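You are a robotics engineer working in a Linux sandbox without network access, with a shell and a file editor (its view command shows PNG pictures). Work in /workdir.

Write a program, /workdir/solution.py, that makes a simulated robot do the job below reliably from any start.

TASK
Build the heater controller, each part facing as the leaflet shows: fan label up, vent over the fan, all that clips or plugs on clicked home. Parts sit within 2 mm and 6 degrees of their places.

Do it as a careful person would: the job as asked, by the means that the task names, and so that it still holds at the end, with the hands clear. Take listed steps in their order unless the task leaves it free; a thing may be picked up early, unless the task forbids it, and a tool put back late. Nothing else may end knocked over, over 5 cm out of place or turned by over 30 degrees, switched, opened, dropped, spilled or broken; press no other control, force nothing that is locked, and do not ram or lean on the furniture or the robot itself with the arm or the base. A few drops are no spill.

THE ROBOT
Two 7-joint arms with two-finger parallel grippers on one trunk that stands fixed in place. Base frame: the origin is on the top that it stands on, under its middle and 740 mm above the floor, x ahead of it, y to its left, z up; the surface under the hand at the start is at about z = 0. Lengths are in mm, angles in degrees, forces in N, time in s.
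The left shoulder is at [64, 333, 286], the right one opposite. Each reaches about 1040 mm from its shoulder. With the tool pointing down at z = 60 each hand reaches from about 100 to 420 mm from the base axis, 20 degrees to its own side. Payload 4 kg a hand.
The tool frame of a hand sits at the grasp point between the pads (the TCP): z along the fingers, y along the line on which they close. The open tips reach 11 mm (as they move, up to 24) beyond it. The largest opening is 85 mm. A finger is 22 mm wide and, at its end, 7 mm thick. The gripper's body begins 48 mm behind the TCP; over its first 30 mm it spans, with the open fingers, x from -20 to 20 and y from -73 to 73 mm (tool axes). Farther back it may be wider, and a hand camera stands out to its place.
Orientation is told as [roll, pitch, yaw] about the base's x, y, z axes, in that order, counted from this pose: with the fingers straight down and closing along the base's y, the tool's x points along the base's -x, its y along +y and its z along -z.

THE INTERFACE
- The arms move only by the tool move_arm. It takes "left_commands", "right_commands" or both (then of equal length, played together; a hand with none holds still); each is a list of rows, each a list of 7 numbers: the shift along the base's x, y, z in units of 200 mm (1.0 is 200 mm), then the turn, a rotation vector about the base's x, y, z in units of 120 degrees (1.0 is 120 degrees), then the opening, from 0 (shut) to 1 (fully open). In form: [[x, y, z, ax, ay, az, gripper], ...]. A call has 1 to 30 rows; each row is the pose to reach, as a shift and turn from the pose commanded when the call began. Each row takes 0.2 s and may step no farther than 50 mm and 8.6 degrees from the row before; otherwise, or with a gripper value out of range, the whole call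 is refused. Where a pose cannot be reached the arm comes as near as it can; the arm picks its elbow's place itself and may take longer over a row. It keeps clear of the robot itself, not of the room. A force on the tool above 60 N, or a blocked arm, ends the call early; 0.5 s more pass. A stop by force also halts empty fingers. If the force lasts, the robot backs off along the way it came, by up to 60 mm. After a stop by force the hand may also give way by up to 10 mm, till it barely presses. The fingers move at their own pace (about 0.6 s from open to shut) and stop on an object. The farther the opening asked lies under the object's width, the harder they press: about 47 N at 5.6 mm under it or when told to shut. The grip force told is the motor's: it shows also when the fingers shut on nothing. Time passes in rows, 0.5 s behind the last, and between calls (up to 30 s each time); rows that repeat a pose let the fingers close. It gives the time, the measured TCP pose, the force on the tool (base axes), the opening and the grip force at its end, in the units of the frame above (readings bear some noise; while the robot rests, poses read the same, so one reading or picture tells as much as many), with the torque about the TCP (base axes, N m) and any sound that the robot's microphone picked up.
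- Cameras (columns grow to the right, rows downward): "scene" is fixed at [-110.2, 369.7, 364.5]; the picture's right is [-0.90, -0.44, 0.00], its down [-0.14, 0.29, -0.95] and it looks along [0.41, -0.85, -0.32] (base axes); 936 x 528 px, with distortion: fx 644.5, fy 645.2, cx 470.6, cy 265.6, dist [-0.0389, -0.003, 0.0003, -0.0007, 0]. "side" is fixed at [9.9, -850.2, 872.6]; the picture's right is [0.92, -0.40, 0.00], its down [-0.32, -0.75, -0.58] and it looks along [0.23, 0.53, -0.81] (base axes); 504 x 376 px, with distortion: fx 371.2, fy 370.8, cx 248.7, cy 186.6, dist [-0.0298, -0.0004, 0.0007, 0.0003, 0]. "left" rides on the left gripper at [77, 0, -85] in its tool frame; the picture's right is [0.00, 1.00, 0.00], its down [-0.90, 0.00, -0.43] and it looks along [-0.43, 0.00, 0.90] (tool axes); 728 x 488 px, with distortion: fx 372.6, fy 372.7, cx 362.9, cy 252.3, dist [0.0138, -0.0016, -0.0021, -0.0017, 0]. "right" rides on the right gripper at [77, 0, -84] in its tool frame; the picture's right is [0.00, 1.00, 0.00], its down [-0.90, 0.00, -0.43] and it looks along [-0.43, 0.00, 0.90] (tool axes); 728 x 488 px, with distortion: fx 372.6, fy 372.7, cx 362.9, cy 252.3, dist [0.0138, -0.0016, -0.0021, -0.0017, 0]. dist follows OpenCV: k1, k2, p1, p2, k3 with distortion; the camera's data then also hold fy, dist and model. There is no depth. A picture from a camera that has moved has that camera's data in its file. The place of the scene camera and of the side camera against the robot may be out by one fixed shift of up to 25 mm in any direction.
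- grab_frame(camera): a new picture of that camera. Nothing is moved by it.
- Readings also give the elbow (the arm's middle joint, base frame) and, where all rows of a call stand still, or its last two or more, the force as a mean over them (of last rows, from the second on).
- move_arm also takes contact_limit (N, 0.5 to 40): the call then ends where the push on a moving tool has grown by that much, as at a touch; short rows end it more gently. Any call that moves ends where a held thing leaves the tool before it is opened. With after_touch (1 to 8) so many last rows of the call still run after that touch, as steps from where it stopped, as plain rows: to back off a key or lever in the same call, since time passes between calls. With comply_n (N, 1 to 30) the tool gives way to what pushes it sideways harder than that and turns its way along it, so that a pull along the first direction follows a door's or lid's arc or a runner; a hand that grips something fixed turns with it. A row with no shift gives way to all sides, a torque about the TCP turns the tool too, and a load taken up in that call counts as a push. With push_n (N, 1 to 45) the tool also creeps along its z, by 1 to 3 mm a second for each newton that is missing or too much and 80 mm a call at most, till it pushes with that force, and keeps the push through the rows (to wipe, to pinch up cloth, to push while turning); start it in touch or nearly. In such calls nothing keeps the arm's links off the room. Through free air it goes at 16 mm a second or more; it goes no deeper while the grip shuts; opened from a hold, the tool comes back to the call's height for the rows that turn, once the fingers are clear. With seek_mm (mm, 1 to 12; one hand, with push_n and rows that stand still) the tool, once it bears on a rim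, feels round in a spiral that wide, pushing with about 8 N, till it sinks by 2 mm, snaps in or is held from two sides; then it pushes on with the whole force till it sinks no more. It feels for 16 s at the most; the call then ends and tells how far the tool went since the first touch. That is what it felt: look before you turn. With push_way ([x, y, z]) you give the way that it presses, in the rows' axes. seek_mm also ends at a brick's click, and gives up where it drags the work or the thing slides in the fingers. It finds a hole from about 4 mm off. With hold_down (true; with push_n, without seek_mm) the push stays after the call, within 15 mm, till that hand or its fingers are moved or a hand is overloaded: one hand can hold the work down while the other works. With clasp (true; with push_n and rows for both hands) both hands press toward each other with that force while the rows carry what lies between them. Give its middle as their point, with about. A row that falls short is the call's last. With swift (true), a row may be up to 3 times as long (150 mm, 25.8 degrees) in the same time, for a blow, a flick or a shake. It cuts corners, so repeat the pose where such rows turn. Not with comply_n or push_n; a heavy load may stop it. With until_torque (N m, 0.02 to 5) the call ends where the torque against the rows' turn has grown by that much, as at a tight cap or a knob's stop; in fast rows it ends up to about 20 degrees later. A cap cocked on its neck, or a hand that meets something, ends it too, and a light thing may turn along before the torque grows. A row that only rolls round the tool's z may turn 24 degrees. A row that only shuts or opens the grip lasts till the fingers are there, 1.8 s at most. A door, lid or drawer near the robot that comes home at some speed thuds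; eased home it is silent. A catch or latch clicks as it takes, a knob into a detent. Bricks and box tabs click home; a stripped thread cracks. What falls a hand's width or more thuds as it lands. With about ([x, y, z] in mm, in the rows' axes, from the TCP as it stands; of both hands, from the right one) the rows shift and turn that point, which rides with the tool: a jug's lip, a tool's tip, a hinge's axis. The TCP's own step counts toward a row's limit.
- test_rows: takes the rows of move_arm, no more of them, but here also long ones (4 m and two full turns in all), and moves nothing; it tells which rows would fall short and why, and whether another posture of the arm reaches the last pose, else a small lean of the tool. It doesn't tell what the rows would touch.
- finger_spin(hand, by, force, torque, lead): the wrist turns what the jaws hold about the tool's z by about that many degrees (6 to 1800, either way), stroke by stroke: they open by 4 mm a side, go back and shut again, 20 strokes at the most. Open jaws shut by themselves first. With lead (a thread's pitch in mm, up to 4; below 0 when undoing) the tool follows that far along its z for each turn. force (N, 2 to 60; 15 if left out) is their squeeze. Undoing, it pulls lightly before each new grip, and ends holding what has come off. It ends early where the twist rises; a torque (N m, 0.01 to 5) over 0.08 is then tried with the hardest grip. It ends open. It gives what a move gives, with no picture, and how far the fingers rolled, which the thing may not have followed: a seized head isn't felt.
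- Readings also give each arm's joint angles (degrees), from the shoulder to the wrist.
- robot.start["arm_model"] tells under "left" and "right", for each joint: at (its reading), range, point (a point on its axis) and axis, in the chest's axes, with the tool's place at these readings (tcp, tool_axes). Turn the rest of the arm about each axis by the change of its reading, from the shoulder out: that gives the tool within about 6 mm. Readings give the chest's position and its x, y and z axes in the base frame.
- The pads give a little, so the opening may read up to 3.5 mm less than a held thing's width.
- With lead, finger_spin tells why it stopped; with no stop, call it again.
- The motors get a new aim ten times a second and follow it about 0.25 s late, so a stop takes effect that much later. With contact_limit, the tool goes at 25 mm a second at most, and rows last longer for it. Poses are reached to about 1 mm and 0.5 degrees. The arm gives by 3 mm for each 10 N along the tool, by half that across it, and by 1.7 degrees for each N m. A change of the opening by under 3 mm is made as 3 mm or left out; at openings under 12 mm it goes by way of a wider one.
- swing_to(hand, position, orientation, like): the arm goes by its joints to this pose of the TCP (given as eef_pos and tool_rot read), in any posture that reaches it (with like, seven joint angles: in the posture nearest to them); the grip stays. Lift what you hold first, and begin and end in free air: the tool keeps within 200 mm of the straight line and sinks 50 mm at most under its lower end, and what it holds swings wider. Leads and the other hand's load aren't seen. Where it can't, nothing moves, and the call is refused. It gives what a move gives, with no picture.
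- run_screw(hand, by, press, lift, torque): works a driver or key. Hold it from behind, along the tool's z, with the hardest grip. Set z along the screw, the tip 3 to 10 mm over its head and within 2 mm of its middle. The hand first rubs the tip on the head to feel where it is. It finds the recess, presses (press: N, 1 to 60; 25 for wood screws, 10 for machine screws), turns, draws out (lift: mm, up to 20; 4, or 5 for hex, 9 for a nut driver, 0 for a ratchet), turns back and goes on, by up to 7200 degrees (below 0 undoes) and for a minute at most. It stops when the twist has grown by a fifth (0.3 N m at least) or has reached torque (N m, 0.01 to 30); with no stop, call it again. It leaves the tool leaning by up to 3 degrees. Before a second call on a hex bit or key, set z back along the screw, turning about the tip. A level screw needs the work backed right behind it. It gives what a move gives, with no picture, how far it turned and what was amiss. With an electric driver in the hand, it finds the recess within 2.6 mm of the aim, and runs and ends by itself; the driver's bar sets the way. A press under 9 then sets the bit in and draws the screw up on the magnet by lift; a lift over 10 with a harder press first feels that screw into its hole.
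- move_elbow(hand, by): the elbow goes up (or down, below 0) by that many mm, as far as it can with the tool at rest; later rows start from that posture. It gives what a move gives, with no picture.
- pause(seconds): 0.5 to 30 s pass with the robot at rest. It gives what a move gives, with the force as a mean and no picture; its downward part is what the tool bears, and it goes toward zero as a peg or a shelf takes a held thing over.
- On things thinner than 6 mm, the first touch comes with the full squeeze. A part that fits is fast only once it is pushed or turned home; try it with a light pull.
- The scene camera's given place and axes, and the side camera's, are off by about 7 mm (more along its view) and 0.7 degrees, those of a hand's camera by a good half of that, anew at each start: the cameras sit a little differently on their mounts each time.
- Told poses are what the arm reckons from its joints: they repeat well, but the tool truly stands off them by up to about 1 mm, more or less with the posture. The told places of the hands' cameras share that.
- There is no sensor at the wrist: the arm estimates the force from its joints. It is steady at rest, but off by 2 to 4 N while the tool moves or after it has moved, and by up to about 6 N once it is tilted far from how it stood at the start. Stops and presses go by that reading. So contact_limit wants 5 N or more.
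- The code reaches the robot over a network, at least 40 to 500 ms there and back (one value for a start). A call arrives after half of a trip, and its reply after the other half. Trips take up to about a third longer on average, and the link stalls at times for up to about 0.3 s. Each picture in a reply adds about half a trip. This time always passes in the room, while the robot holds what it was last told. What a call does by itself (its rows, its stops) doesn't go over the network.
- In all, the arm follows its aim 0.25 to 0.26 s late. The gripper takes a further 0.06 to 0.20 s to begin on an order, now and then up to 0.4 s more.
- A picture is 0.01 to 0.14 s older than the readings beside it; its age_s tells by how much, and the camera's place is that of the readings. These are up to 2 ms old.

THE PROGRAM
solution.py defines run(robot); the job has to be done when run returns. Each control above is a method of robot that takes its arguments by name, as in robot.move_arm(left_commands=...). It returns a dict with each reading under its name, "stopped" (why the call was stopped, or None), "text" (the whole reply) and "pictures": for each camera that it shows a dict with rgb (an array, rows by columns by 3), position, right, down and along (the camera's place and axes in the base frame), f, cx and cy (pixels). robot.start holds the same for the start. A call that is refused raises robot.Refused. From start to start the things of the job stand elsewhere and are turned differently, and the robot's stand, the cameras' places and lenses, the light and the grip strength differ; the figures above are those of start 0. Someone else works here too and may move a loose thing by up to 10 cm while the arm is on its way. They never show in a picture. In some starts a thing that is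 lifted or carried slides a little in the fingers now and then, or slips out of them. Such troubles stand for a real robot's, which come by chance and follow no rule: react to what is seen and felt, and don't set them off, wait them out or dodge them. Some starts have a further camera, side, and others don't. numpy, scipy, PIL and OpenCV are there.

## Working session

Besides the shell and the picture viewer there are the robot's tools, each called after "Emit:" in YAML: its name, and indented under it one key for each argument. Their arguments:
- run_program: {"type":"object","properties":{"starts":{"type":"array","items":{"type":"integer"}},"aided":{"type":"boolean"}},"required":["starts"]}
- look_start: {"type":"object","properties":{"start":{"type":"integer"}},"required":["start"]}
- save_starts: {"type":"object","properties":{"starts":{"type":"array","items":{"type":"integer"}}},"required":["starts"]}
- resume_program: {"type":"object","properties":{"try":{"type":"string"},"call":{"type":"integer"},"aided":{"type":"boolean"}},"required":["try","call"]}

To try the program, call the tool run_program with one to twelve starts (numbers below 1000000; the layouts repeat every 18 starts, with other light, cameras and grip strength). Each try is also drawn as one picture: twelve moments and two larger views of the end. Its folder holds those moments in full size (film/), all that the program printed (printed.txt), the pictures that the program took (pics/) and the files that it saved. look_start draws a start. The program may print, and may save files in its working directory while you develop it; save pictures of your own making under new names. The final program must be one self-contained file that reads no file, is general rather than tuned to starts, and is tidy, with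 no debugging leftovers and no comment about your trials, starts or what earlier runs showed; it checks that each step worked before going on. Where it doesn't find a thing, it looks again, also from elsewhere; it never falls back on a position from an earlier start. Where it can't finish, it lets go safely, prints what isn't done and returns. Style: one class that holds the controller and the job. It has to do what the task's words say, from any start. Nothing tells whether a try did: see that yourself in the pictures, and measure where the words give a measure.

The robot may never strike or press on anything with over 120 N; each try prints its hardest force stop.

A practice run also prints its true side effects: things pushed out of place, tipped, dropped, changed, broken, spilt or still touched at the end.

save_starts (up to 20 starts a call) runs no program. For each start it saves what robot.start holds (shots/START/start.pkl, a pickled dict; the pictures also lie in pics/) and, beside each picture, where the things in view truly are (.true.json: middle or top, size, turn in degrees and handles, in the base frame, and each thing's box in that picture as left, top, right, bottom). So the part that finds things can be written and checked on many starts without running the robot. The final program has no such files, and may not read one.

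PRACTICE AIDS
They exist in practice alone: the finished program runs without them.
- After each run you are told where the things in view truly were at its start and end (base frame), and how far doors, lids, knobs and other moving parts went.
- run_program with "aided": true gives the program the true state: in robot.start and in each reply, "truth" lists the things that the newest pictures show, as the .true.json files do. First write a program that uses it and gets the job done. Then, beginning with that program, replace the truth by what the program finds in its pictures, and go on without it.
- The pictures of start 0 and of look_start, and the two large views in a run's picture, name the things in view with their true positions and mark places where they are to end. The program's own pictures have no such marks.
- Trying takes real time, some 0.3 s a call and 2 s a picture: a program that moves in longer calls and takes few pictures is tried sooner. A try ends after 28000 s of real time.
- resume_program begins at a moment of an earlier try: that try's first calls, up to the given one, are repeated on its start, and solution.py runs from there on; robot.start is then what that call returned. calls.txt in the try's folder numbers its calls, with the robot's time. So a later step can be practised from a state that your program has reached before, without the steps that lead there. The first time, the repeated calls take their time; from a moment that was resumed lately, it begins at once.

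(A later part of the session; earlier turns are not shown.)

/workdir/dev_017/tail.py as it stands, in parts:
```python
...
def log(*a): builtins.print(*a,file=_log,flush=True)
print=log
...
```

View /tmp/b.png

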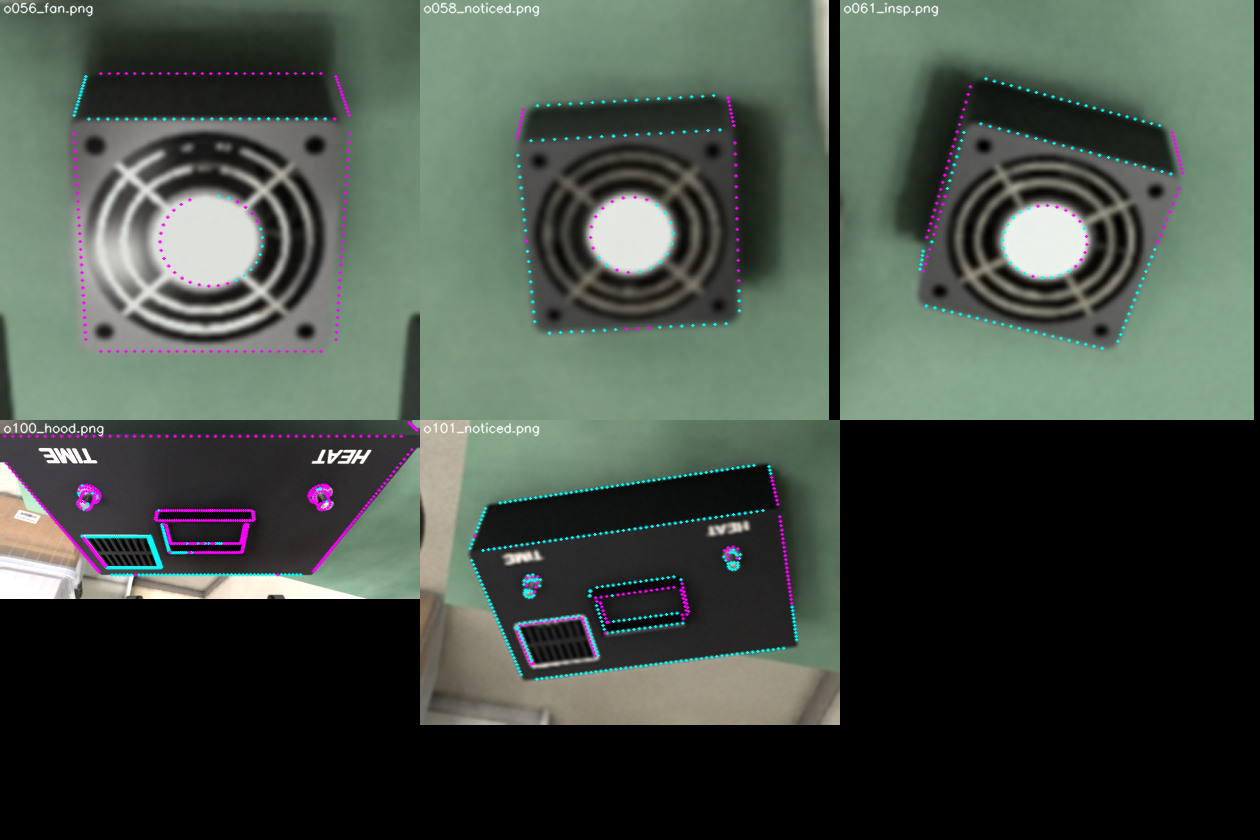

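View /workdir/runs/017_start38/film.png

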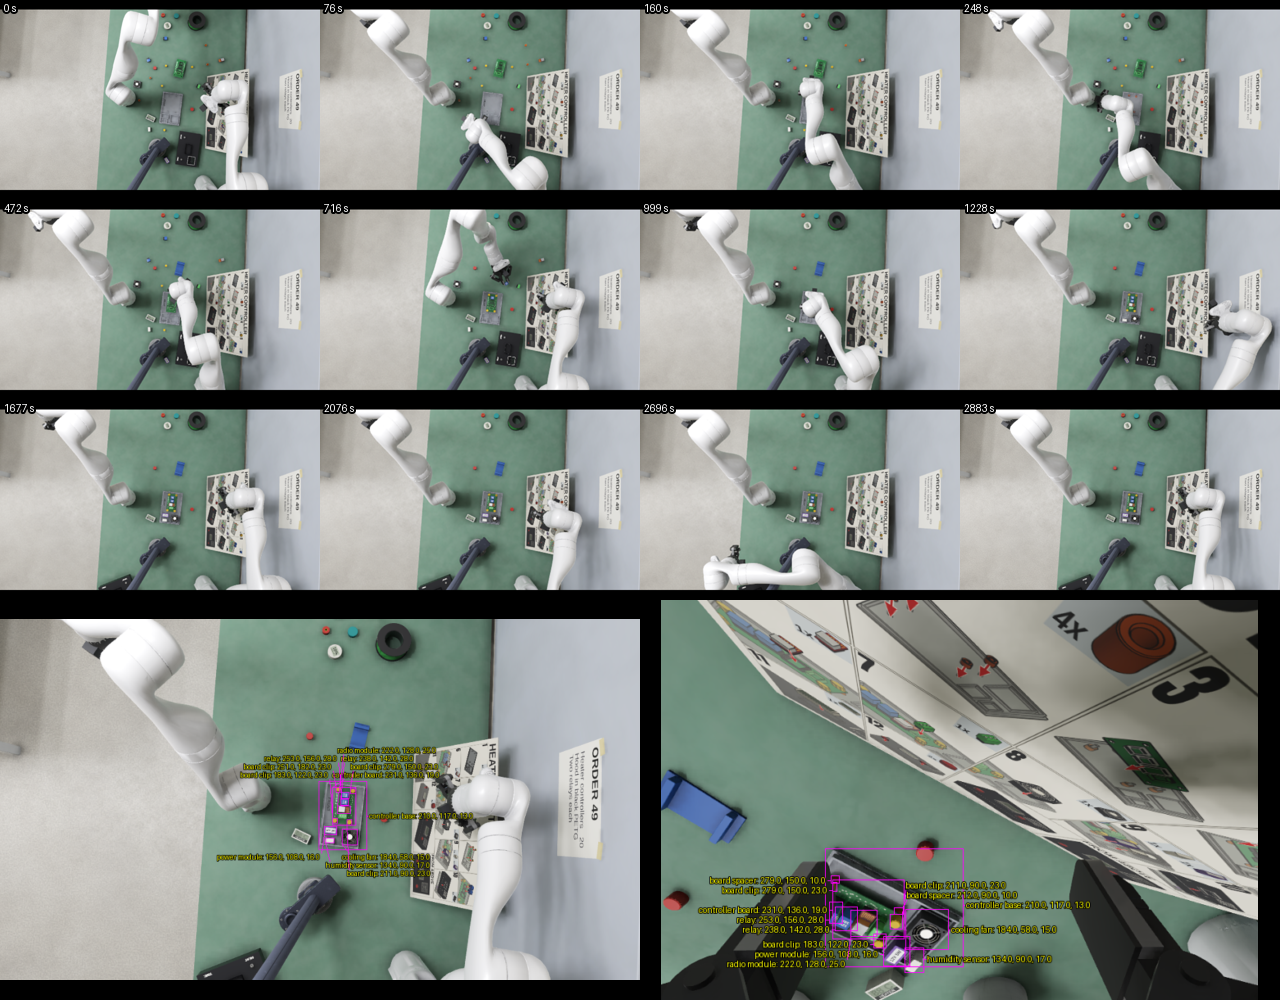

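```bash
cd /workdir && cat dev/p_vision.py
```

```text
# ---------------------------------------------------------------- geometry

def pose(R=None, t=(0, 0, 0)):
    T = np.eye(4)
    if R is not None:
        T[:3, :3] = R
    T[:3, 3] = t
    return T


def turn(axis, degrees):
    vector = np.eye(3)['xyz'.index(axis)] if isinstance(axis, str) else np.asarray(axis, float)
    return pose(cv2.Rodrigues(vector * np.radians(degrees))[0])


def shift(x=0.0, y=0.0, z=0.0):
    return pose(t=(x, y, z))


def inverse(T):
    return pose(T[:3, :3].T, -T[:3, :3].T @ T[:3, 3])


def apply(T, points):
    return np.asarray(points, float) @ T[:3, :3].T + T[:3, 3]


def rotation_vector(R):
    return Rotation.from_matrix(R[:3, :3]).as_rotvec(degrees=True)


def twist(x):
    """A small motion: a shift in mm and a rotation vector in degrees."""
    return pose(cv2.Rodrigues(np.radians(np.asarray(x[3:], float)))[0], x[:3])


def nudged(T, x):
    """A pose moved by a small motion about its own origin, in the base's axes."""
    return shift(*T[:3, 3]) @ twist(x) @ pose(T[:3, :3])


def apart(A, B):
    """Distance and angle between two poses."""
    return (np.linalg.norm(A[:3, 3] - B[:3, 3]),
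            np.linalg.norm(rotation_vector(A[:3, :3].T @ B[:3, :3])))


def heading(v):
    return np.degrees(np.arctan2(v[1], v[0]))


def wrap(degrees):
    return (degrees + 180.0) % 360.0 - 180.0


# ---------------------------------------------------------------- pictures

def told_camera(picture):
    return pose(np.array([picture['right'], picture['down'], picture['along']]).T, picture['position'])


def make_view(picture, camera, white=None):
    """A pinhole picture, balanced so that the bench has its nominal colour."""
    K = np.array([[picture['f'], 0, picture['cx']], [0, picture['fy'], picture['cy']], [0, 0, 1]])
    rgb = np.asarray(picture['rgb'])
    maps = cv2.initUndistortRectifyMap(K, np.asarray(picture['dist'], float), None, K,
                                       rgb.shape[1::-1], cv2.CV_32FC1)
    rgb = cv2.remap(rgb, *maps, cv2.INTER_CUBIC, borderMode=cv2.BORDER_REPLICATE).astype(np.float32)
    r, g, b = rgb[::4, ::4].reshape(-1, 3).T
    bench = (g > 1.1 * r) & (g < 1.6 * r) & (g > 1.04 * b) & (g < 1.45 * b) & (g > 60)
    if white is None or bench.mean() > 0.08:
        seen = np.median([r[bench], g[bench], b[bench]], axis=1) if bench.any() else COLOURS[0]
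        white = (COLOURS[0] / seen).astype(np.float32)
    rgb = cv2.GaussianBlur(rgb * white, (0, 0), 0.6)
    tint = rgb[..., ::2] - rgb[..., 1:2] * np.float32(COLOURS[0, ::2] / COLOURS[0, 1])
    bench = (np.linalg.norm(tint, axis=2) < 0.1 * rgb[..., 1] + 1.5) & (rgb[..., 1] > 22)
    return SimpleNamespace(K=K, T=camera, rgb=rgb, white=white, feature=rgb @ FEATURES, bench=bench,
                           size=np.array(rgb.shape[1::-1]), blind=[])


def project(view, points):
    c = apply(inverse(view.T), points)
    return c[..., :2] / np.maximum(c[..., 2:], 1e-3) * view.K[[0, 1], [0, 1]] + view.K[:2, 2]


def rays(view, pixels):
    n = (np.asarray(pixels, float) - view.K[:2, 2]) / view.K[[0, 1], [0, 1]]
    return np.concatenate([n, np.ones(n.shape[:-1] + (1,))], -1) @ view.T[:3, :3].T


def on_level(view, pixels, z):
    d = rays(view, pixels)
    return view.T[:3, 3] + d * (z - view.T[2, 3]) / np.minimum(d[..., 2:], -1e-3)


def in_picture(view, pixels, border=2):
    return ((pixels >= border) & (pixels <= view.size - 1 - border)).all(-1)


def sample(image, pixels):
    """Bilinear values of a picture at any array of pixel positions."""
    flat = np.asarray(pixels, np.float32).reshape(-1, 2)
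    rows = np.resize(flat, (len(flat) // 1024 + 1, 1024, 2))
    values = cv2.remap(image, rows, None, cv2.INTER_LINEAR, borderMode=cv2.BORDER_REPLICATE)
    return values.reshape((-1,) + image.shape[2:])[:len(flat)].reshape(pixels.shape[:-1] + image.shape[2:])


def cast(solids, T, origin, directions):
    """Where rays first meet a model: depth, material, and the height of the surface normal."""
    o = apply(inverse(T), origin)
    d = (directions @ T[:3, :3]).astype(np.float32)
    d[np.abs(d) < 1e-7] = 1e-7
    centre, half = (solids[:, :3] - o).astype(np.float32), solids[:, 3:6].astype(np.float32)
    middle = [centre[:, k, None] / d[:, k] for k in range(3)]
    spread = [half[:, k, None] / np.abs(d[:, k]) for k in range(3)]
    round_ = solids[:, 6] > 0
    if round_.any():
        c, a = centre[round_], (d[:, :2] ** 2).sum(1)
        miss = (c[:, :1] * d[:, 1] - c[:, 1:2] * d[:, 0]) ** 2 / a
        depth = (half[round_, :1] ** 2 - miss) / a
        middle[0][round_] = middle[1][round_] = c[:, :2] @ d[:, :2].T / a
        spread[0][round_] = spread[1][round_] = np.sign(depth) * np.sqrt(np.abs(depth))
    enter = np.array([m - s for m, s in zip(middle, spread)])
    near = enter.max(0)
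    far = np.minimum(np.minimum(middle[0] + spread[0], middle[1] + spread[1]), middle[2] + spread[2])
    near[(near > far) | (near <= 0)] = np.inf
    first, ray = near.argmin(0), np.arange(len(d))
    depth = near[first, ray]
    axis = enter[:, first, ray].argmax(0)
    normal = -np.eye(3)[axis] * np.sign(d)
    curved = round_[first] & (axis < 2) & np.isfinite(depth)
    normal[curved, :2] = ((d[curved, :2] * depth[curved, None] - centre[first[curved], :2])
                          / half[first[curved], :1])
    return depth, solids[first, 7].astype(int), normal @ T[2, :3]


def render(view, scene, pixels):
    """For each pixel: depth, material (0 is the bench), whether it faces up, and the thing's index."""
    d = rays(view, pixels)
    depth = np.full(len(d), np.inf)
    material, up, owner = np.zeros(len(d), int), np.ones(len(d), bool), np.full(len(d), -1)
    for index, (solids, T) in enumerate(list(scene) + view.blind):
        outline = apply(T, corners(solids))
        near = np.arange(len(d))
        if apply(inverse(view.T), outline)[:, 2].min() > 1:
            outline = project(view, outline)
            near = np.flatnonzero(((pixels >= outline.min(0)) & (pixels <= outline.max(0))).all(1))
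        if len(near):
            t, m, nz = cast(solids, T, view.T[:3, 3], d[near])
            won = t < depth[near]
            k = near[won]
            depth[k], material[k], up[k], owner[k] = t[won], m[won], nz[won] > 0.6, index
    return depth, material, up, owner


def bounds(solids):
    return (solids[:, :3] - solids[:, 3:6]).min(0), (solids[:, :3] + solids[:, 3:6]).max(0)


def corners(solids):
    low, high = bounds(solids)
    return np.where(CUBE > 0, high, low)


def edge_points(solids, eye, spacing):
    """Points on a model's edges and outlines as seen from eye: solid, unit position, tangent."""
    index, unit, tangent = [], [], []

    def line(k, at, axis):
        n = int(min(2 * solids[k, 3 + axis] / spacing, 50))
        points = np.tile(np.asarray(at, float), (n, 1))
        points[:, axis] = (2 * np.arange(n) + 1.0) / max(n, 1) - 1
        index.append(np.full(n, k))
        unit.append(points * np.where(np.arange(3) == axis, 0.92, 1))
        tangent.append(np.tile(np.eye(3)[axis], (n, 1)))

    for k, s in enumerate(solids):
        levels = (1, -1) if s[5] > 0.2 else (1,)
        if s[6]:
            a = np.linspace(0, 2 * np.pi, max(10, int(2 * np.pi * s[3] / spacing)), endpoint=False)
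            for z in levels:
                index.append(np.full(len(a), k))
                unit.append(np.c_[np.cos(a), np.sin(a), np.full(len(a), z)])
                tangent.append(np.c_[-np.sin(a), np.cos(a), 0 * a])
            v = eye[:2] - s[:2]
            if np.linalg.norm(v) > s[3]:
                for side in (1, -1):
                    a = np.arctan2(v[1], v[0]) + side * np.arccos(s[3] / np.linalg.norm(v))
                    line(k, (np.cos(a), np.sin(a), 0), 2)
        else:
            for side in (1, -1):
                for z in levels:
                    line(k, (0, side, z), 0)
                    line(k, (side, 0, z), 1)
                line(k, (side, 1, 0), 2)
                line(k, (side, -1, 0), 2)
    return np.concatenate(index), np.concatenate(unit), np.concatenate(tangent)


def predict_edges(view, solids, T, others=(), shades=SHADES):
    """The visible edge points of a model, each with the colour step expected across it."""
    eye = apply(inverse(T), view.T[:3, 3])
    spacing = max(1.0, 3.0 * np.linalg.norm(eye) / view.K[0, 0])
    index, unit, tangent = edge_points(solids, eye, spacing)
    points = solids[index, :3] + unit * solids[index, 3:6]
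    at = project(view, apply(T, points))
    along = project(view, apply(T, points + 0.1 * tangent)) - at
    along /= np.linalg.norm(along, axis=1, keepdims=True) + 1e-9
    normal = along[:, ::-1] * [1, -1]
    scene = [(solids, T)] + list(others)
    distance = apply(inverse(view.T) @ T, points)[:, 2]
    keep = np.flatnonzero(in_picture(view, at, 4) & (distance > 10))
    keep = keep[render(view, scene, at[keep])[0] > distance[keep] - 0.4]
    probes = at[keep] + np.array([-1.1, -0.1, 0.1, 1.1])[:, None, None] * normal[keep]
    _, material, up, _ = (a.reshape(4, -1) for a in render(view, scene, probes.reshape(-1, 2)))
    shade = 2 * material + up
    step = shades[shade[2]] - shades[shade[1]]
    contrast = np.linalg.norm(step, axis=1)
    good = ((shade[0] == shade[1]) & (shade[2] == shade[3]) & (contrast > 6)
            & (material != UNKNOWN).all(0))
    keep = keep[good]
    return SimpleNamespace(view=view, points=points[keep], normal=normal[keep], contrast=contrast[good],
                           step=step[good] / contrast[good, None], index=index[keep], unit=unit[keep])


def match_edges(edges, T, reach):
    """Look along each edge point's normal for its colour step; store where it is and how sure."""
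    view, normal = edges.view, edges.normal
    at = project(view, apply(T, edges.points))
    offsets = np.arange(-reach - 1.0, reach + 1.01, 0.5)
    line = at[:, None] + offsets[:, None] * normal[:, None]
    sideways = (normal[:, ::-1] * [1, -1])[:, None]
    profile = sum(sample(view.feature, line + k * sideways) for k in (-1, 0, 1)) / 3
    profile = np.einsum('nsc,nc->ns', profile, edges.step)
    slope, offsets = profile[:, 3:] - profile[:, :-3], offsets[:-3] + 0.75
    inner = slope[:, 1:-1]
    peak = (inner >= slope[:, :-2]) & (inner >= slope[:, 2:])
    best = (peak * inner * np.exp(-(offsets[1:-1] / reach) ** 2)).argmax(1) + 1
    row = np.arange(len(best))
    a, b, c = slope[row, best - 1], slope[row, best], slope[row, best + 1]
    fraction = np.clip(0.5 * (a - c) / np.minimum(a - 2 * b + c, -1e-6), -0.5, 0.5)
    edges.found = (at * normal).sum(1) + offsets[best] + 0.5 * fraction
    edges.weight = peak[row, best - 1] * np.clip((b - 2.0) / np.minimum(0.3 * edges.contrast + 2, 14), 0, 1)


def edge_error(edges, T):
    return (project(edges.view, apply(T, edges.points)) * edges.normal).sum(1) - edges.found


def seen_shades(view, solids, T, others):
    """The colours that a model's faces and their background have in a picture, shadows and all."""
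    pixels, _ = patch(view, solids, T, 2000)
    _, material, up, _ = render(view, [(solids, T)] + list(others), pixels)
    shades, shade = SHADES.copy(), 2 * material + up
    for k in np.flatnonzero(np.bincount(shade) > 11):
        shades[k] = np.median(view.feature[pixels[shade == k, 1], pixels[shade == k, 0]], axis=0)
    return shades


def refine(views, solids, T, others, reaches, free=ON_BENCH, shaded=False):
    """Fit a model's pose to its edges. Gives the pose and the share of its edges that were found."""
    for reach in reaches:
        sets = [predict_edges(view, solids, T, others, seen_shades(view, solids, T, others) if shaded else SHADES)
                for view in views]
        sets = [edges for edges in sets if len(edges.points) >= 8]
        if not sets:
            return T, 0.0
        for edges in sets:
            match_edges(edges, T, reach)
        weight = np.concatenate([edges.weight for edges in sets])
        x, error = robust_solve(
            lambda x, sets=sets, T=T: np.concatenate([edge_error(edges, nudged(T, x @ free)) for edges in sets]),
            len(free), weight, np.geomspace(0.6 * reach, 0.25 * reach, 4))
        T = nudged(T, x @ free)
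    return T, float(np.mean(weight * np.exp(-0.5 * (error / 0.9) ** 2)))


def robust_solve(errors, count, weight, scales, stiffness=0.02):
    """Reweighted least squares on a linearised problem; gives the solution and its errors."""
    start = errors(np.zeros(count))
    J = np.array([errors(0.1 * e) - start for e in np.eye(count)]).T / 0.1
    x = np.zeros(count)
    for scale in np.repeat(scales, 2):
        w = weight / (1 + ((start + J @ x) / scale) ** 2) ** 2
        x = -np.linalg.solve(J.T @ (J * w[:, None]) + np.eye(count) * stiffness, J.T @ (w * start))
    return x, start + J @ x
```

```bash
cd /workdir && cat dev/p_find.py
```

```text
def likeness(rgb, colour):
    """How well pixels match a material's colour, allowing for shade and some glare (0 to 1)."""
    light, level = rgb.mean(-1), colour.mean(-1)
    tint, own = rgb - light[..., None], colour - level[..., None]
    share = np.clip((tint * own).sum(-1) / ((own * own).sum(-1) + 1), 0.35, 1.8)
    off_tint = np.linalg.norm(tint - share[..., None] * own, axis=-1) / (11 + 0.09 * np.linalg.norm(tint, axis=-1))
    off_light = np.maximum(np.maximum(0.55 * level - light, light - 1.3 * level - 35), 0) / 20
    return np.exp(-0.5 * (off_tint ** 2 + off_light ** 2))


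def patch(view, solids, T, count):
    """A grid of about count pixels over a model and a rim around it, and the area that each stands for."""
    outline = project(view, apply(T, corners(solids)))
    rim = 2 + 0.1 * np.ptp(outline, axis=0).min()
    low, high = np.maximum(outline.min(0) - rim, 0), np.minimum(outline.max(0) + rim, view.size - 1)
    step = max(1, int(np.sqrt(np.prod(np.maximum(high - low, 0)) / count) + 0.5))
    x, y = np.meshgrid(*(np.arange(int(a), int(b) + 1, step) for a, b in zip(low, high)))
    return np.c_[x.ravel(), y.ravel()], step ** 2


def agreement(view, solids, T, others=(), count=500):
    """How well the colours on and around a model match the picture (0 to 1)."""
    pixels, _ = patch(view, solids, T, count)
    if len(pixels) < 20:
        return 0.0
    _, material, up, owner = render(view, [(solids, T)] + list(others), pixels)
    bench = view.bench[pixels[:, 1], pixels[:, 0]]
    own = (owner == 0) & (material != UNKNOWN)
    if own.sum() < 8:
        return 0.0
    shade = 2 * material[own] + up[own]
    rgb, around = view.rgb[pixels[:, 1], pixels[:, 0]], bench[owner < 0]
    if around.sum() > 5:
        rgb = rgb * np.clip(110 / np.median(rgb[owner < 0, 1][around]), 1, 2.5)
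    match = likeness(rgb[own], PALETTE[shade]) * ~(bench & up)[own]
    weight = np.bincount(shade)[shade] ** -0.4 * np.where(up[own], 1, 0.5)
    return float(np.average(match, weights=weight) * (0.3 + 0.7 * (around.sum() + 1) / (len(around) + 1)))


def hidden(view, scene, margin=3):
    """The pixels that the given things cover."""
    mask = np.zeros(view.size[::-1], np.uint8)
    for solids, T in scene:
        for solid in solids:
            points = apply(T, outline_points(solid))
            ahead = apply(inverse(view.T), points)[:, 2] > 5
            if ahead.sum() > 2:
                hull = cv2.convexHull(np.clip(project(view, points[ahead]), -3e4, 3e4).astype(np.int32))
                cv2.fillConvexPoly(mask, hull, 1)
    return cv2.dilate(mask, np.ones((2 * margin + 1,) * 2, np.uint8)) > 0


def outline_points(solid):
    """The corners of a box or a ring of points at both ends of a rod."""
    return solid[:3] + solid[3:6] * (RING if solid[6] else CUBE)


def blobs(view, mask):
    """Middle, area and median colour of each patch of a mask."""
    mask = cv2.morphologyEx(mask.astype(np.uint8), cv2.MORPH_OPEN, np.ones((3, 3), np.uint8))
    _, _, stats, middles = cv2.connectedComponentsWithStats(mask, connectivity=4)
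    return [(middle, stat[4]) for stat, middle in zip(stats[1:], middles[1:]) if stat[4] > 25]


def resting(solids, R, x=0.0, y=0.0, level=0.0):
    """The pose of a model turned by R whose middle is over (x, y) and that stands on a level."""
    low, high = bounds(solids)
    T = R @ shift(*(-(low + high) / 2))
    return shift(x, y, level - apply(T, corners(solids))[:, 2].min()) @ T


def squared(T):
    """The turn of a pose, corrected so that its steepest axis is plumb."""
    axis = T[:3, np.abs(T[2, :3]).argmax()]
    correction = np.cross(axis * np.sign(axis[2]), [0, 0, 1])
    size = np.linalg.norm(correction)
    return turn(correction / max(size, 1e-9), np.degrees(np.arcsin(size))) @ pose(T[:3, :3])


def settle_on_blob(view, solids, T, middle, marks, others):
    """Move a model over the bench till it shows where a blob does. Gives the pose and its area."""
    area, z = 0, middle_of(solids, T)[2]
    for _ in range(2):
        pixels, each = patch(view, solids, T, 300)
        if len(pixels) < 20:
            break
        _, material, _, owner = render(view, [(solids, T)] + others, pixels)
        shown = pixels[(owner == 0) & (np.isin(material, marks) if marks else True)]
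        area = len(shown) * each
        if area:
            T = shift(*(on_level(view, middle, z) - on_level(view, shown.mean(0), z))) @ T
    return T, area


def middle_of(solids, T):
    return apply(T, np.mean(bounds(solids), axis=0))


def share_seen(view, solids, T, others=()):
    """The part of a model that is in the picture and that nothing else hides."""
    points = apply(T, np.mean(bounds(solids), axis=0) + np.ptp(bounds(solids), axis=0) * LATTICE)
    pixels, distance = project(view, points), apply(inverse(view.T), points)[:, 2]
    return float(np.mean(in_picture(view, pixels) & (distance > 10) & (render(view, others, pixels)[0] > distance)))


def recognise(view, kind, middle, area, rests, marks=(), others=()):
    """The best pose of a kind of part for a blob, and its score (0 to 1)."""
    solids, others, trials = kind.solids, list(others), []
    for R, level, span in rests:
        start = resting(solids, R, level=level)
        x, y, _ = on_level(view, middle, middle_of(solids, start)[2])
        for k, yaw in enumerate(np.arange(0, span, 20)):
            T, shown = settle_on_blob(view, solids, shift(x, y) @ turn('z', yaw) @ start, middle, marks, others)
            if not 0.55 * area < shown < 1.7 * area:
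                if k == 0 and not 0.4 * area < shown < 2.5 * area:
                    break
                continue
            trials.append((agreement(view, solids, T, others, 300), T))
            if k == 3 and max(t[0] for t in trials) < 0.2:
                break
    best = (0.0, None)
    trials.sort(key=lambda t: -t[0])
    for match, T in trials[:4]:
        if match > max(0.25, 0.7 * trials[0][0]):
            reach = np.clip(0.13 * np.sqrt(area), 3, 16)
            T, quality = refine([view], solids, T, others, np.geomspace(reach, 2.5, 2 + int(reach / 5)))
            seen = min(1.0, share_seen(view, solids, T, others) / 0.8)
            best = max(best, (np.sqrt(quality * seen) * agreement(view, solids, T, others), T), key=lambda b: b[0])
    return best


def locate(view, solids, T, others, free=ON_BENCH):
    """The score and the pose of a model that stands within about a centimetre of T."""
    best = (0.0, T)
    for x, y in ((0, 0), (6, 0), (-6, 0), (0, 6), (0, -6)):
        U, quality = refine([view], solids, shift(*(turn('z', heading(T[:3, 1]))[:2, :2] @ (x, y))) @ T, others,
                            (12, 6, 3, 2), free)
        best = max(best, (np.sqrt(quality) * agreement(view, solids, U, others), U), key=lambda b: b[0])
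        if best[0] > 0.6:
            break
    return best


def pad_edges(view, reach):
    """The edges of the hand's own finger pads in a picture."""
    edges = predict_edges(SimpleNamespace(**{**vars(view), 'blind': []}), pad_solids(view.gap), view.tool)
    match_edges(edges, view.tool, reach)
    return edges


def adjust(things, views, mount):
    """Find how a hand's camera really sits, by fitting it to the things and the fingers that it saw."""
    seen = []
    for thing in things:
        sets = []
        for _, view, T in thing.sightings:
            if view.hand == views[0].hand:
                sets.append(predict_edges(view, thing.kind.solids, T))
                match_edges(sets[-1], T, 2.5)
        if sets:
            seen.append((thing, sets))
    offset, pads = np.zeros(6), []

    def errors(x):
        camera = mount @ twist(offset + x[:6])
        fits = [(edges, nudged(thing.T, step @ ON_BENCH))
                for (thing, sets), step in zip(seen, x[6:].reshape(-1, 3)) for edges in sets]
        out = []
        for edges, T in fits + [(edges, edges.view.tool) for edges in pads]:
            edges.view.T = edges.view.tool @ camera
            out.append(edge_error(edges, T))
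        return np.concatenate(out + [(offset + x[:6]) / MOUNT_SPREAD])

    for scales, reach in (((30, 10, 3), 0), ((3, 1, 0.7), 0), ((5, 2, 1), 8), ((2, 1, 0.7), 3)):
        pads = [pad_edges(view, reach) for view in views if reach]
        weight = [e.weight / (1 + len(e.weight) / 300) for _, sets in seen for e in sets] + [e.weight for e in pads]
        x, _ = robust_solve(errors, 6 + 3 * len(seen), np.concatenate(weight + [np.full(6, 4.0)]), scales)
        offset = offset + x[:6]
        for (thing, _), step in zip(seen, x[6:].reshape(-1, 3)):
            thing.T = nudged(thing.T, step @ ON_BENCH)
        for view in views:
            view.T = view.tool @ mount @ twist(offset)
    return mount @ twist(offset)


def rests(name, any_way=False):
    """The ways in which a part may lie: its turn, the level under it, and the span of unlike yaws."""
    kind = KINDS[name]
    upright, side = (np.eye(4), 0, 360 / kind.turns), (turn('y', -90), 0, 360)
    ways = [side, upright] if name in LYING else [upright]
    if name == 'board':
        ways.insert(0, (np.eye(4), 13, 360))
    if not any_way or name in WIDE:
        return ways if any_way else ways[:1]
    if name not in LYING:
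        ways.append(side)
    if name not in NEVER_UPSIDE_DOWN:
        ways.append((turn('y', 180), 0, 360 / kind.turns))
    if kind.turns <= 2:
        ways.append((turn('x', 90), 0, 360))
    if kind.turns == 1:
        ways += [(turn('y', 90), 0, 360), (turn('x', -90), 0, 360)]
    return ways


def nearest_alike(kind, T, reference):
    """Of the poses that look like T, the one turned least from the reference."""
    M, step = T[:3, :3].T @ reference[:3, :3], 360 / kind.turns
    return T @ turn('z', step * round(heading((M[0, 0] + M[1, 1], M[1, 0] - M[0, 1])) / step))


def sight_things(views, names, scene=(), any_way=False, is_foreign=None):
    """The parts of the named kinds that pictures show apart from a known scene, best first."""
    sightings, things = [], []
    for view in views:
        for middle, area in blobs(view, ~view.bench & ~hidden(view, view.blind + list(scene), 3 + 4 * any_way)):
            if rays(view, middle)[2] < -0.3 and not (is_foreign and is_foreign(on_level(view, middle, 8))):
                for name in names:
                    score, T = recognise(view, KINDS[name], middle, area, rests(name, any_way), (), scene)
                    if score > 0.3:
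                        sightings.append((score, name, view, T))
    for score, name, view, T in sorted(sightings, key=lambda s: -s[0]):
        kind = KINDS[name]
        middle = middle_of(kind.solids, T)
        same = [t for t in things if np.linalg.norm(middle_of(t.kind.solids, t.T) - middle) < 28]
        if not same:
            things.append(part(name, T, doubtful=any_way, score=score, sightings=[(score, view, T)]))
        elif same[0].name == name:
            T = nearest_alike(kind, T, same[0].T)
            if apart(T, same[0].T)[1] < 15:
                same[0].sightings.append((score, view, T))
    return things


def sight_by_colour(view, name, scene):
    """Parts of one kind that show by their colour, also on top of other things; best first."""
    kind, things = KINDS[name], []
    mark = int(max(kind.solids, key=lambda s: s[3:6].prod())[7])
    alike = [(solids[solids[:, 7] == mark], T) for solids, T in scene + view.blind]
    mask = np.maximum(*(likeness(view.rgb, colour) for colour in PALETTE[2 * mark:2 * mark + 2])) > 0.5
    for middle, area in blobs(view, mask & ~view.bench & ~hidden(view, alike + view.blind)):
        level = max(0.0, view.T[2, 3] + rays(view, middle)[2] * render(view, scene, middle[None])[0][0])
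        if rays(view, middle)[2] < -0.5 and level < 60:
            ways = [(R, max(level, own), span) for R, own, span in rests(name, True)]
            score, T = recognise(view, kind, middle, area, ways, (mark,), scene)
            if score > 0.3:
                things.append(part(name, T, doubtful=True, score=score))
    return sorted(things, key=lambda t: -t.score)


def look_alikes(name, T):
    """The poses in which a part fills about the same room as at T."""
    kind, poses = KINDS[name], []
    size, middle = np.ptp(bounds(kind.solids), axis=0), shift(*np.mean(bounds(kind.solids), axis=0))
    for spin in (0, 30, 60) if kind.turns == ROUND else (0,):
        for R in Rotation.create_group('O').as_matrix():
            U = T @ middle @ turn('z', spin) @ pose(R) @ inverse(middle)
            if (np.abs(np.abs(R) @ size - size).max() < 2.5 and (U[2, 2] > -0.5 or name not in NEVER_UPSIDE_DOWN)
                    and all(apart(nearest_alike(kind, U, V), V)[1] > 20 for V in poses)):
                poses.append(U)
    return poses


def holes_seen(view, solids, T, others):
    """How many of the pixels in a model's holes are darker than the face around, less those that are not."""
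    pixels, each = patch(view, solids, T, 3000)
    _, material, up, owner = render(view, [(solids, T)] + list(others), pixels)
    hole = (owner == 0) & (material == MATERIAL['hole'])
    if hole.sum() < 4:
        return 0.0
    light = np.log(view.rgb[pixels[:, 1], pixels[:, 0]].sum(1) + 10)
    away = cdist(pixels, pixels[hole]).min(1)
    around = (owner == 0) & ~hole & (up == (up[hole].mean() > 0.5)) & (away < 1.5 + 0.4 * np.sqrt(each * hole.sum()))
    if around.sum() < 4:
        return 0.0
    return each * float(np.sum(np.clip(np.median(light[around]) - light[hole], 0, 0.5) - 0.15))


def identify(views, name, T, others):
    """How a part near T really lies, by pictures from several sides: its score and its pose."""
    kind, fits = KINDS[name], []
    for U in look_alikes(name, T):
        for free, trust in ((ON_BENCH, 1.0), (np.eye(6), 0.9)):
            V, quality = refine(views, kind.solids, U, others, (10, 6, 3, 2.5), free)
            shares = [share_seen(view, kind.solids, V, others) + 0.01 for view in views]
            match = np.average([agreement(view, kind.solids, V, others, 2000) for view in views], weights=shares)
            score = trust * np.sqrt(quality * min(1.0, max(shares) / 0.7)) * match
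            holes = sum(holes_seen(view, kind.solids, V, others) for view in views) if name != 'spacer' else 0
            fits.append((score * (1 + 0.3 * np.tanh(holes / 12)), score, V))
    _, score, T = max(fits, key=lambda fit: fit[0])
    if kind.turns == ROUND:
        T = T @ turn('z', heading(T[2]))
    middle = middle_of(kind.solids, T)
    flat = resting(kind.solids, squared(T), *middle[:2])
    level = apart(T, flat)[1] < (2.5 if name in WIDE else 9) and middle[2] < middle_of(kind.solids, flat)[2] + 2.5
    return score, flat if level else T


def fit_in_hand(view, solids, T, others):
    """Where a held part shows between the fingers, if it is taken to have slid across them only."""
    view = SimpleNamespace(**{**vars(view), 'blind': view.blind[:-1]})
    free = np.c_[view.tool[:3, :2].T, np.zeros((2, 3))]
    fits = [refine([view], solids, shift(*(slide * view.tool[:3, 0])) @ T, others, (5, 2.5, 2), free, True)
            for slide in (0, -3, 3)]
    return max(fits, key=lambda fit: fit[1] + 0.08 * (apart(fit[0], T)[0] < 2))
```

```bash
cd /workdir && grep -h ' refit ' runs/01[2-7]*/log.txt | awk '{split($4,a,"="); if (a[2]<0.5) print $0}' | sed 's/ \+/ /g' | cut -d' ' -f4- | sort | awk '{k=$1" "$2; if(!(k in s)){s[k]=1; print}}' | head -90; sed -n '/== power/,/== hood/p' runs/017_start38/log.txt | cut -c1-200
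```

```text
assembly s=0.39 d [ 0.08 -0.1 1.54] -0.01 z 0.54
assembly s=0.42 d [-0.63 0.55 -0.3 ] 0.23 z 0.6
assembly s=0.45 d [-0.05 0.07 0.13] 0.22 z 0.36
assembly s=0.46 d [-0.01 0.11 -0.23] -0.09 z 0.05
assembly s=0.47 d [ 0.1 -0.98 -0.33] 0.62 z -0.02
assembly s=0.48 d [-0.17 -0.07 0.05] -0.0 z 0.53
assembly s=0.49 d [ 0.09 0.18 -0.15] 0.05 z -0.49
board s=0.46 d [ 0.02 -0.43 0. ] -0.27 z 14.74
board s=0.49 d [-0.07 -0.11 0. ] -0.14 z 14.31
clip s=0.00 d [0. 0. 0.] 0.0 z 0.05
fan s=0.35 d [-0.04 -0.17 0. ] -0.04 z 0.0
fan s=0.36 d [ 0.03 -0.81 0. ] 0.06 z 0.0
fan s=0.37 d [ 0. -0.9 0. ] -0.03 z 0.0
fan s=0.38 d [ 0.04 -0.23 0. ] 0.13 z 0.0
fan s=0.39 d [-0.31 -0.71 0. ] 0.19 z 0.0
hood s=0.36 d [-0.77 -0.46 0. ] -0.06 z 0.0
hood s=0.48 d [ 0.02 -0.17 0. ] -0.01 z 5.25
plug s=0.29 d [0.95 0.93 0. ] 0.78 z 0.0
plug s=0.40 d [ 0.45 -0.37 0. ] 0.85 z 6.0
plug s=0.42 d [-0.37 0.8 0. ] -0.67 z 0.0
plug s=0.44 d [-0.58 -0.44 0. ] 0.44 z 0.0
plug s=0.45 d [-0.4 0.09 0. ] -1.99 z 0.0
plug s=0.47 d [-0.83 0.16 0. ] 0.05 z 0.0
power s=0.00 d [0.72 0.42 0. ] 0.1 z 0.0
power s=0.40 d [ 1.15 -2.55 0. ] 0.46 z 0.0
radio s=0.46 d [ 0.44 -0.22 0. ] -0.16 z 0.0
radio s=0.49 d [0.2 0.05 0. ] 1.88 z 0.0
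relay s=0.42 d [-0.15 -0.5 0. ] 0.02 z 0.0
relay s=0.47 d [-2.04 2.02 0. ] -0.39 z 0.0
relay s=0.48 d [-0.6 -0.55 0. ] -0.61 z 0.0
relay s=0.49 d [ 0.07 -0.53 0. ] 0.12 z 0.0
sensor s=0.25 d [-0.02 0.23 0. ] -1.3 z 0.0
sensor s=0.48 d [-0.59 1.14 0. ] 0.2 z -0.0
spacer s=0.00 d [ 3.98 -0.72 0. ] 0.0 z 0.05
spacer s=0.46 d [-0.4 0.38 0. ] 0.0 z 0.05
spacer s=0.47 d [-0.03 0.74 0. ] 0.0 z 0.05
spacer s=0.48 d [ 0.93 -0.31 0. ] 0.0 z 0.05
== power #1070 t=1209.4 real=1433
 PLAN #1086 hood left dir=270 tilt=32 cost=0.9 stage roll 0 [ 130. -114.   69.] -> [-321.  -36.   69.]
   elbow left t=1249.5 [59.0, 32.1, -1.1, 115.6, -53.7, 39.6, 124.7]
  v93 refit hood s=0.71 d [ 1.06 -0.09  0.  ] 0.12 z 0.0
   elbow left t=1268.2 [86.6, 54.6, -54.9, 97.2, 18.0, 36.6, 63.1]
  v94 staged hood slide=0.1 q=0.62 gap 34.9
  push 4.4:0 2.8:0 0.3:0 0.1:4 0.1:9 | left [ 0.64 -0.27  0.2 ] [-1. -0.  1.]
 PLAN #1115 power left dir=0 tilt=0 cost=5.3 stage roll 0 [-10. -88.  34.] -> [392. 140.  34.]
   elbow left t=1285.8 [90.4, 34.3, -12.9, 108.4, 11.7, 38.4, -10.0]
  v95 refit power s=0.40 d [ 1.15 -2.55  0.  ] 0.46 z 0.0
  v96 staged power slide=-3.3 q=0.73 gap 19.9
  push 5.5:-0 3.5:1 0.8:1 0.1:4 0.1:9 | left [-0.15 -0.25  0.17] [1. 0. 2.]
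   elbow left t=1318.3 [-69.1, 25.9, 31.1, 90.7, -14.1, 67.5, 23.7]
 PLAN #1145 power right dir=90 tilt=0 cost=0.7 direct spin 0 [392. 140.  33.] -> [155. 109.  39.]
  v97 refit power s=0.76 d [-1.97  1.25  0.  ] -0.75 z 0.0
  v98 held power slide=-0.7 q=0.67 gap 34.0
  v98 refit assembly s=0.62 d [0.2  0.43 0.29] 0.0 z 1.03
  push [0.24 0.25] 7.2:0 5.1:-1 3.2:1 2.9:9(-0,-5) -1.2:2 -1.2:8(-1,-5) -1.2:12(-1,-6) | left [ 0.24 -0.75 -1.23] [ 0. -2. -1.]
  v99 refit assembly s=0.67 d [ 0.27 -0.03  0.08] 0.09 z 1.11
  v99 seated power q=0.75 a=0.95 [0.58 0.24 0.  ] -0.3
== hood #1174 t=1349.4 real=1589
```

```bash
cd /workdir && cat dev/e9.py | head -40; cat dev/dry.py; python3 - <<'E'
import re,glob,numpy as np
S={'left':np.array([60,330]),'right':np.array([60,-330])}
for f in sorted(glob.glob('runs/01[2-7]*/log.txt')):
    for l in open(f):
        m=re.match(r' PLAN #\d+ (\w+) (\w+) .*\[(.*?)\] -> \[(.*?)\]',l)
        if m:
            for g in (3,4):
                p=np.array(m.group(g).split(),float)[:2]-S[m.group(2)]
                az=np.degrees(np.arctan2(p[1],p[0]))*(1 if m.group(2)=='right' else -1)
                if az>95: print(f.split('/')[1],m.group(1),m.group(2),'take' if g==3 else 'goal',round(az),round(np.hypot(*p)))
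E
```

```text
exec(open('dev/off.py').read()); exec(open('dev/p_job.py').read())
def world(run,k):
    v=vload(f'runs/{run}/v{k:03d}.pkl')
    b=Builder.__new__(Builder); b.things=v.things; b.fixtures=v.fixtures; b.ground,b.on_bench=pickle.load(open(f'runs/{run}/ground.pkl','rb')); b.state=v.d['state']; b.parked=set(); b.held=None; b.dead_ends=[]; b.failed=[]
    return b,v
if __name__=='__main__':
  for k in (35,41):
    b,v=world('016_start23',k)
    th=[t for t in b.loose('clip') if t.T[2,3]>10][0]; maps=b.maps(th)
    G=list(rough_grasps(th.kind,th.T)); print(k,len(G),'with room',sum(room(maps,apply(g.P,grasp_points(g.width)))>0 for g in G),'fingers only',[(round(yaw_of(g.P)),g.tilt,g.offset) for g in G if room(maps,apply(g.P,grasp_points(g.width)[:]@np.diag([1,1,1])[:, :])[grasp_points(g.width)[:,2]>-40])>0][:40])
    G=list(grasps(th.kind,th.T,PICK_TILTS)); print('  normal',[(round(yaw_of(g.P)),g.tilt,[round(float(strain(h,g.P)),1) for h in HANDS]) for g in G if room(maps,apply(g.P,grasp_points(g.width)))>0][:30])
    print('  aside',[(p.take.hand[0],round(yaw_of(p.take.P)),p.take.tilt,p.take.offset,round(float(p.cost),1)) for p in b.plans_aside(th)][:10])
import sys,pickle,time,os
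exec(''.join(open('dev/p_%s.py'%n).read() for n in ('head','parts','vision','find','hand','job')))
np.set_printoptions(suppress=True,precision=1)
class Fake:
    class Refused(Exception): pass
    def __init__(s,st): s.start=dict(st); s.st=dict(s.start); s.rows=0
    def test_rows(s,**k): return {}
    def move_arm(s,**k):
        h='left' if 'left_commands' in k else 'right'; rows=np.array(k[h+'_commands']); s.rows+=len(rows)+3
        R=Rotation.from_rotvec(np.r_[[[0,0,0]],rows[:,3:6]]*120,degrees=True)
        assert np.degrees((R[1:]*R[:-1].inv()).magnitude()).max()<8.6 and np.linalg.norm(np.diff(np.r_[[[0,0,0]],rows[:,:3]],axis=0),axis=1).max()<.25
        st=dict(s.st); st[h+'_eef_pos']=np.array(st[h+'_eef_pos'])+rows[-1,:3]*200
        st[h+'_tool_rot']=(R[-1]*Rotation.from_euler('xyz',st[h+'_tool_rot'],degrees=True)).as_euler('xyz',degrees=True); st[h+'_finger_gap']=rows[-1,6]*85; st['stopped']=None
        s.st=st; return st
class Dry(Builder):
    def survey(s):
        s.ground,free,th=pickle.load(open(f'/tmp/world{s.n}.pkl','rb')); s.on_bench=free
        for h in HANDS: T=s.tool(h); s.follow(h,line(T,stance(T[:3,3],heading(wrist_of(h,T)[0])+300)))
        s.things=[part(n,T) for n,T in th]
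    def look(s,h): return None
    def refit(s,*a): return True
    def refit_assembly(s,*a): return True
    def notice(s,*a): return False
    def is_gripped(s): return True
    def secure(s,t):
        if t.kind.snaps and os.environ.get('PRESS'):
            s.set_grip(t.hand,0); u=[]
            for _ in range(2):
                g=s.reach_top(t,u); print('P'+('NONE' if g is None else '%d'%round(tilt_of(g))),end=' ')
                if g is not None: s.glide(t.hand,shift(z=35)@g)
        t.checked=True
    def review(s,v): return True
    def is_twisted(s,h): return False
    def make_room(s,n): raise RuntimeError('no way')
    def raise_elbow(s,*a): pass
    def check_hold(s,*a): pass
    def push(s,hand,goal,*a): s.glide(hand,goal); return 0,True,False
    def park(s,h):
        was=h in s.parked; super().park(h)
        if not was: print(f'[{h[0]}{heading(s.tool(h)[:3,3]-SHOULDERS[h]):.0f}]',end=' ')
    def trace(s,w,*a):
        if w=='TROUBLE': raise KeyError(a[0])
        if w=='plan':
            p=a[0]; print(f"{p.thing.name[:3]}:{p.take.hand[0]}{p.take.tilt or ''}{'' if p.direct else '>%d'%p.roll}({p.cost:.0f})",end=' ')
import os
if os.environ.get('DBG'):
    def choose(s,plans):
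        plans=sorted(plans,key=lambda p:p.cost); r=Builder.choose(s,plans)
        if r and r.thing.name==os.environ['DBG']:
            print('\n  at',r.thing.T[:3,3].round(),'axis',round(heading(r.thing.T[:3,2])),'up',r.thing.T[2,:3].round(),'rank',[p is r for p in plans].index(True),'flips',[(p.take.hand[0],p.take.direction,p.take.tilt,round(p.cost,1),len(getattr(p,'spots',[0]*99))) for p in plans if getattr(p,'roll',0)][:6],'->',(r.goal@r.held.T)[:3,3].round(),round(heading((r.goal@r.held.T)[:3,2])),end=' ')
        return r
    Dry.choose=choose
for n in map(int,sys.argv[1:]):
    t=time.time(); b=Dry(Fake(pickle.load(open(f'shots/{n}/start.pkl','rb')))); b.n=n; print(n,end=': ')
    try: b.build()
    except KeyError as e:
        print('FAIL',e); things,seat=b.last; th=things[0]
        ends=b.options(th.kind,b.seat_pose(th,seat),SEAT_TILTS,b.maps(th)); print('  seat',b.seat_pose(th,seat)[:3,3],[(o.hand[0],o.direction,o.tilt,round(o.cost,1)) for o in ends[:6]])
        for th in things: print('  ',th.T[:3,3],round(heading(th.T[:3,2])),[(o.hand[0],o.direction,o.tilt,round(o.cost,1)) for o in b.options(th.kind,th.T,PICK_TILTS,b.maps(th)) if th.T[2,2]>.9 or abs(o.tilt)>35][:8])
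    print(' sim',round(b.robot.rows*.2),'real',round(time.time()-t))
015_start2 spacer right goal 102 502
015_start2 spacer right take 103 512
015_start2 spacer right goal 100 501
015_start2 spacer right take 104 520
015_start2 spacer right goal 101 496
015_start2 spacer right take 102 512
015_start2 spacer right take 96 504
016_start20 spacer right goal 104 516
016_start20 spacer right take 104 523
016_start20 relay right goal 98 506
016_start20 relay right take 100 502
016_start20 radio right goal 104 522
016_start20 radio right take 104 525
016_start20 plug right take 105 526
016_start20 fan right goal 98 518
017_start22 spacer left take 97 416
017_start38 spacer right take 105 530
017_start38 relay right goal 98 506
017_start38 relay right take 100 503
017_start38 sensor right goal 105 527
017_start38 sensor right take 103 516
017_start38 sensor right goal 106 514
017_start38 sensor right take 100 503
017_start38 hood left goal 136 528
017_start38 power left take 100 424
017_start38 hood right take 142 489
017_start38 hood right goal 134 515
```

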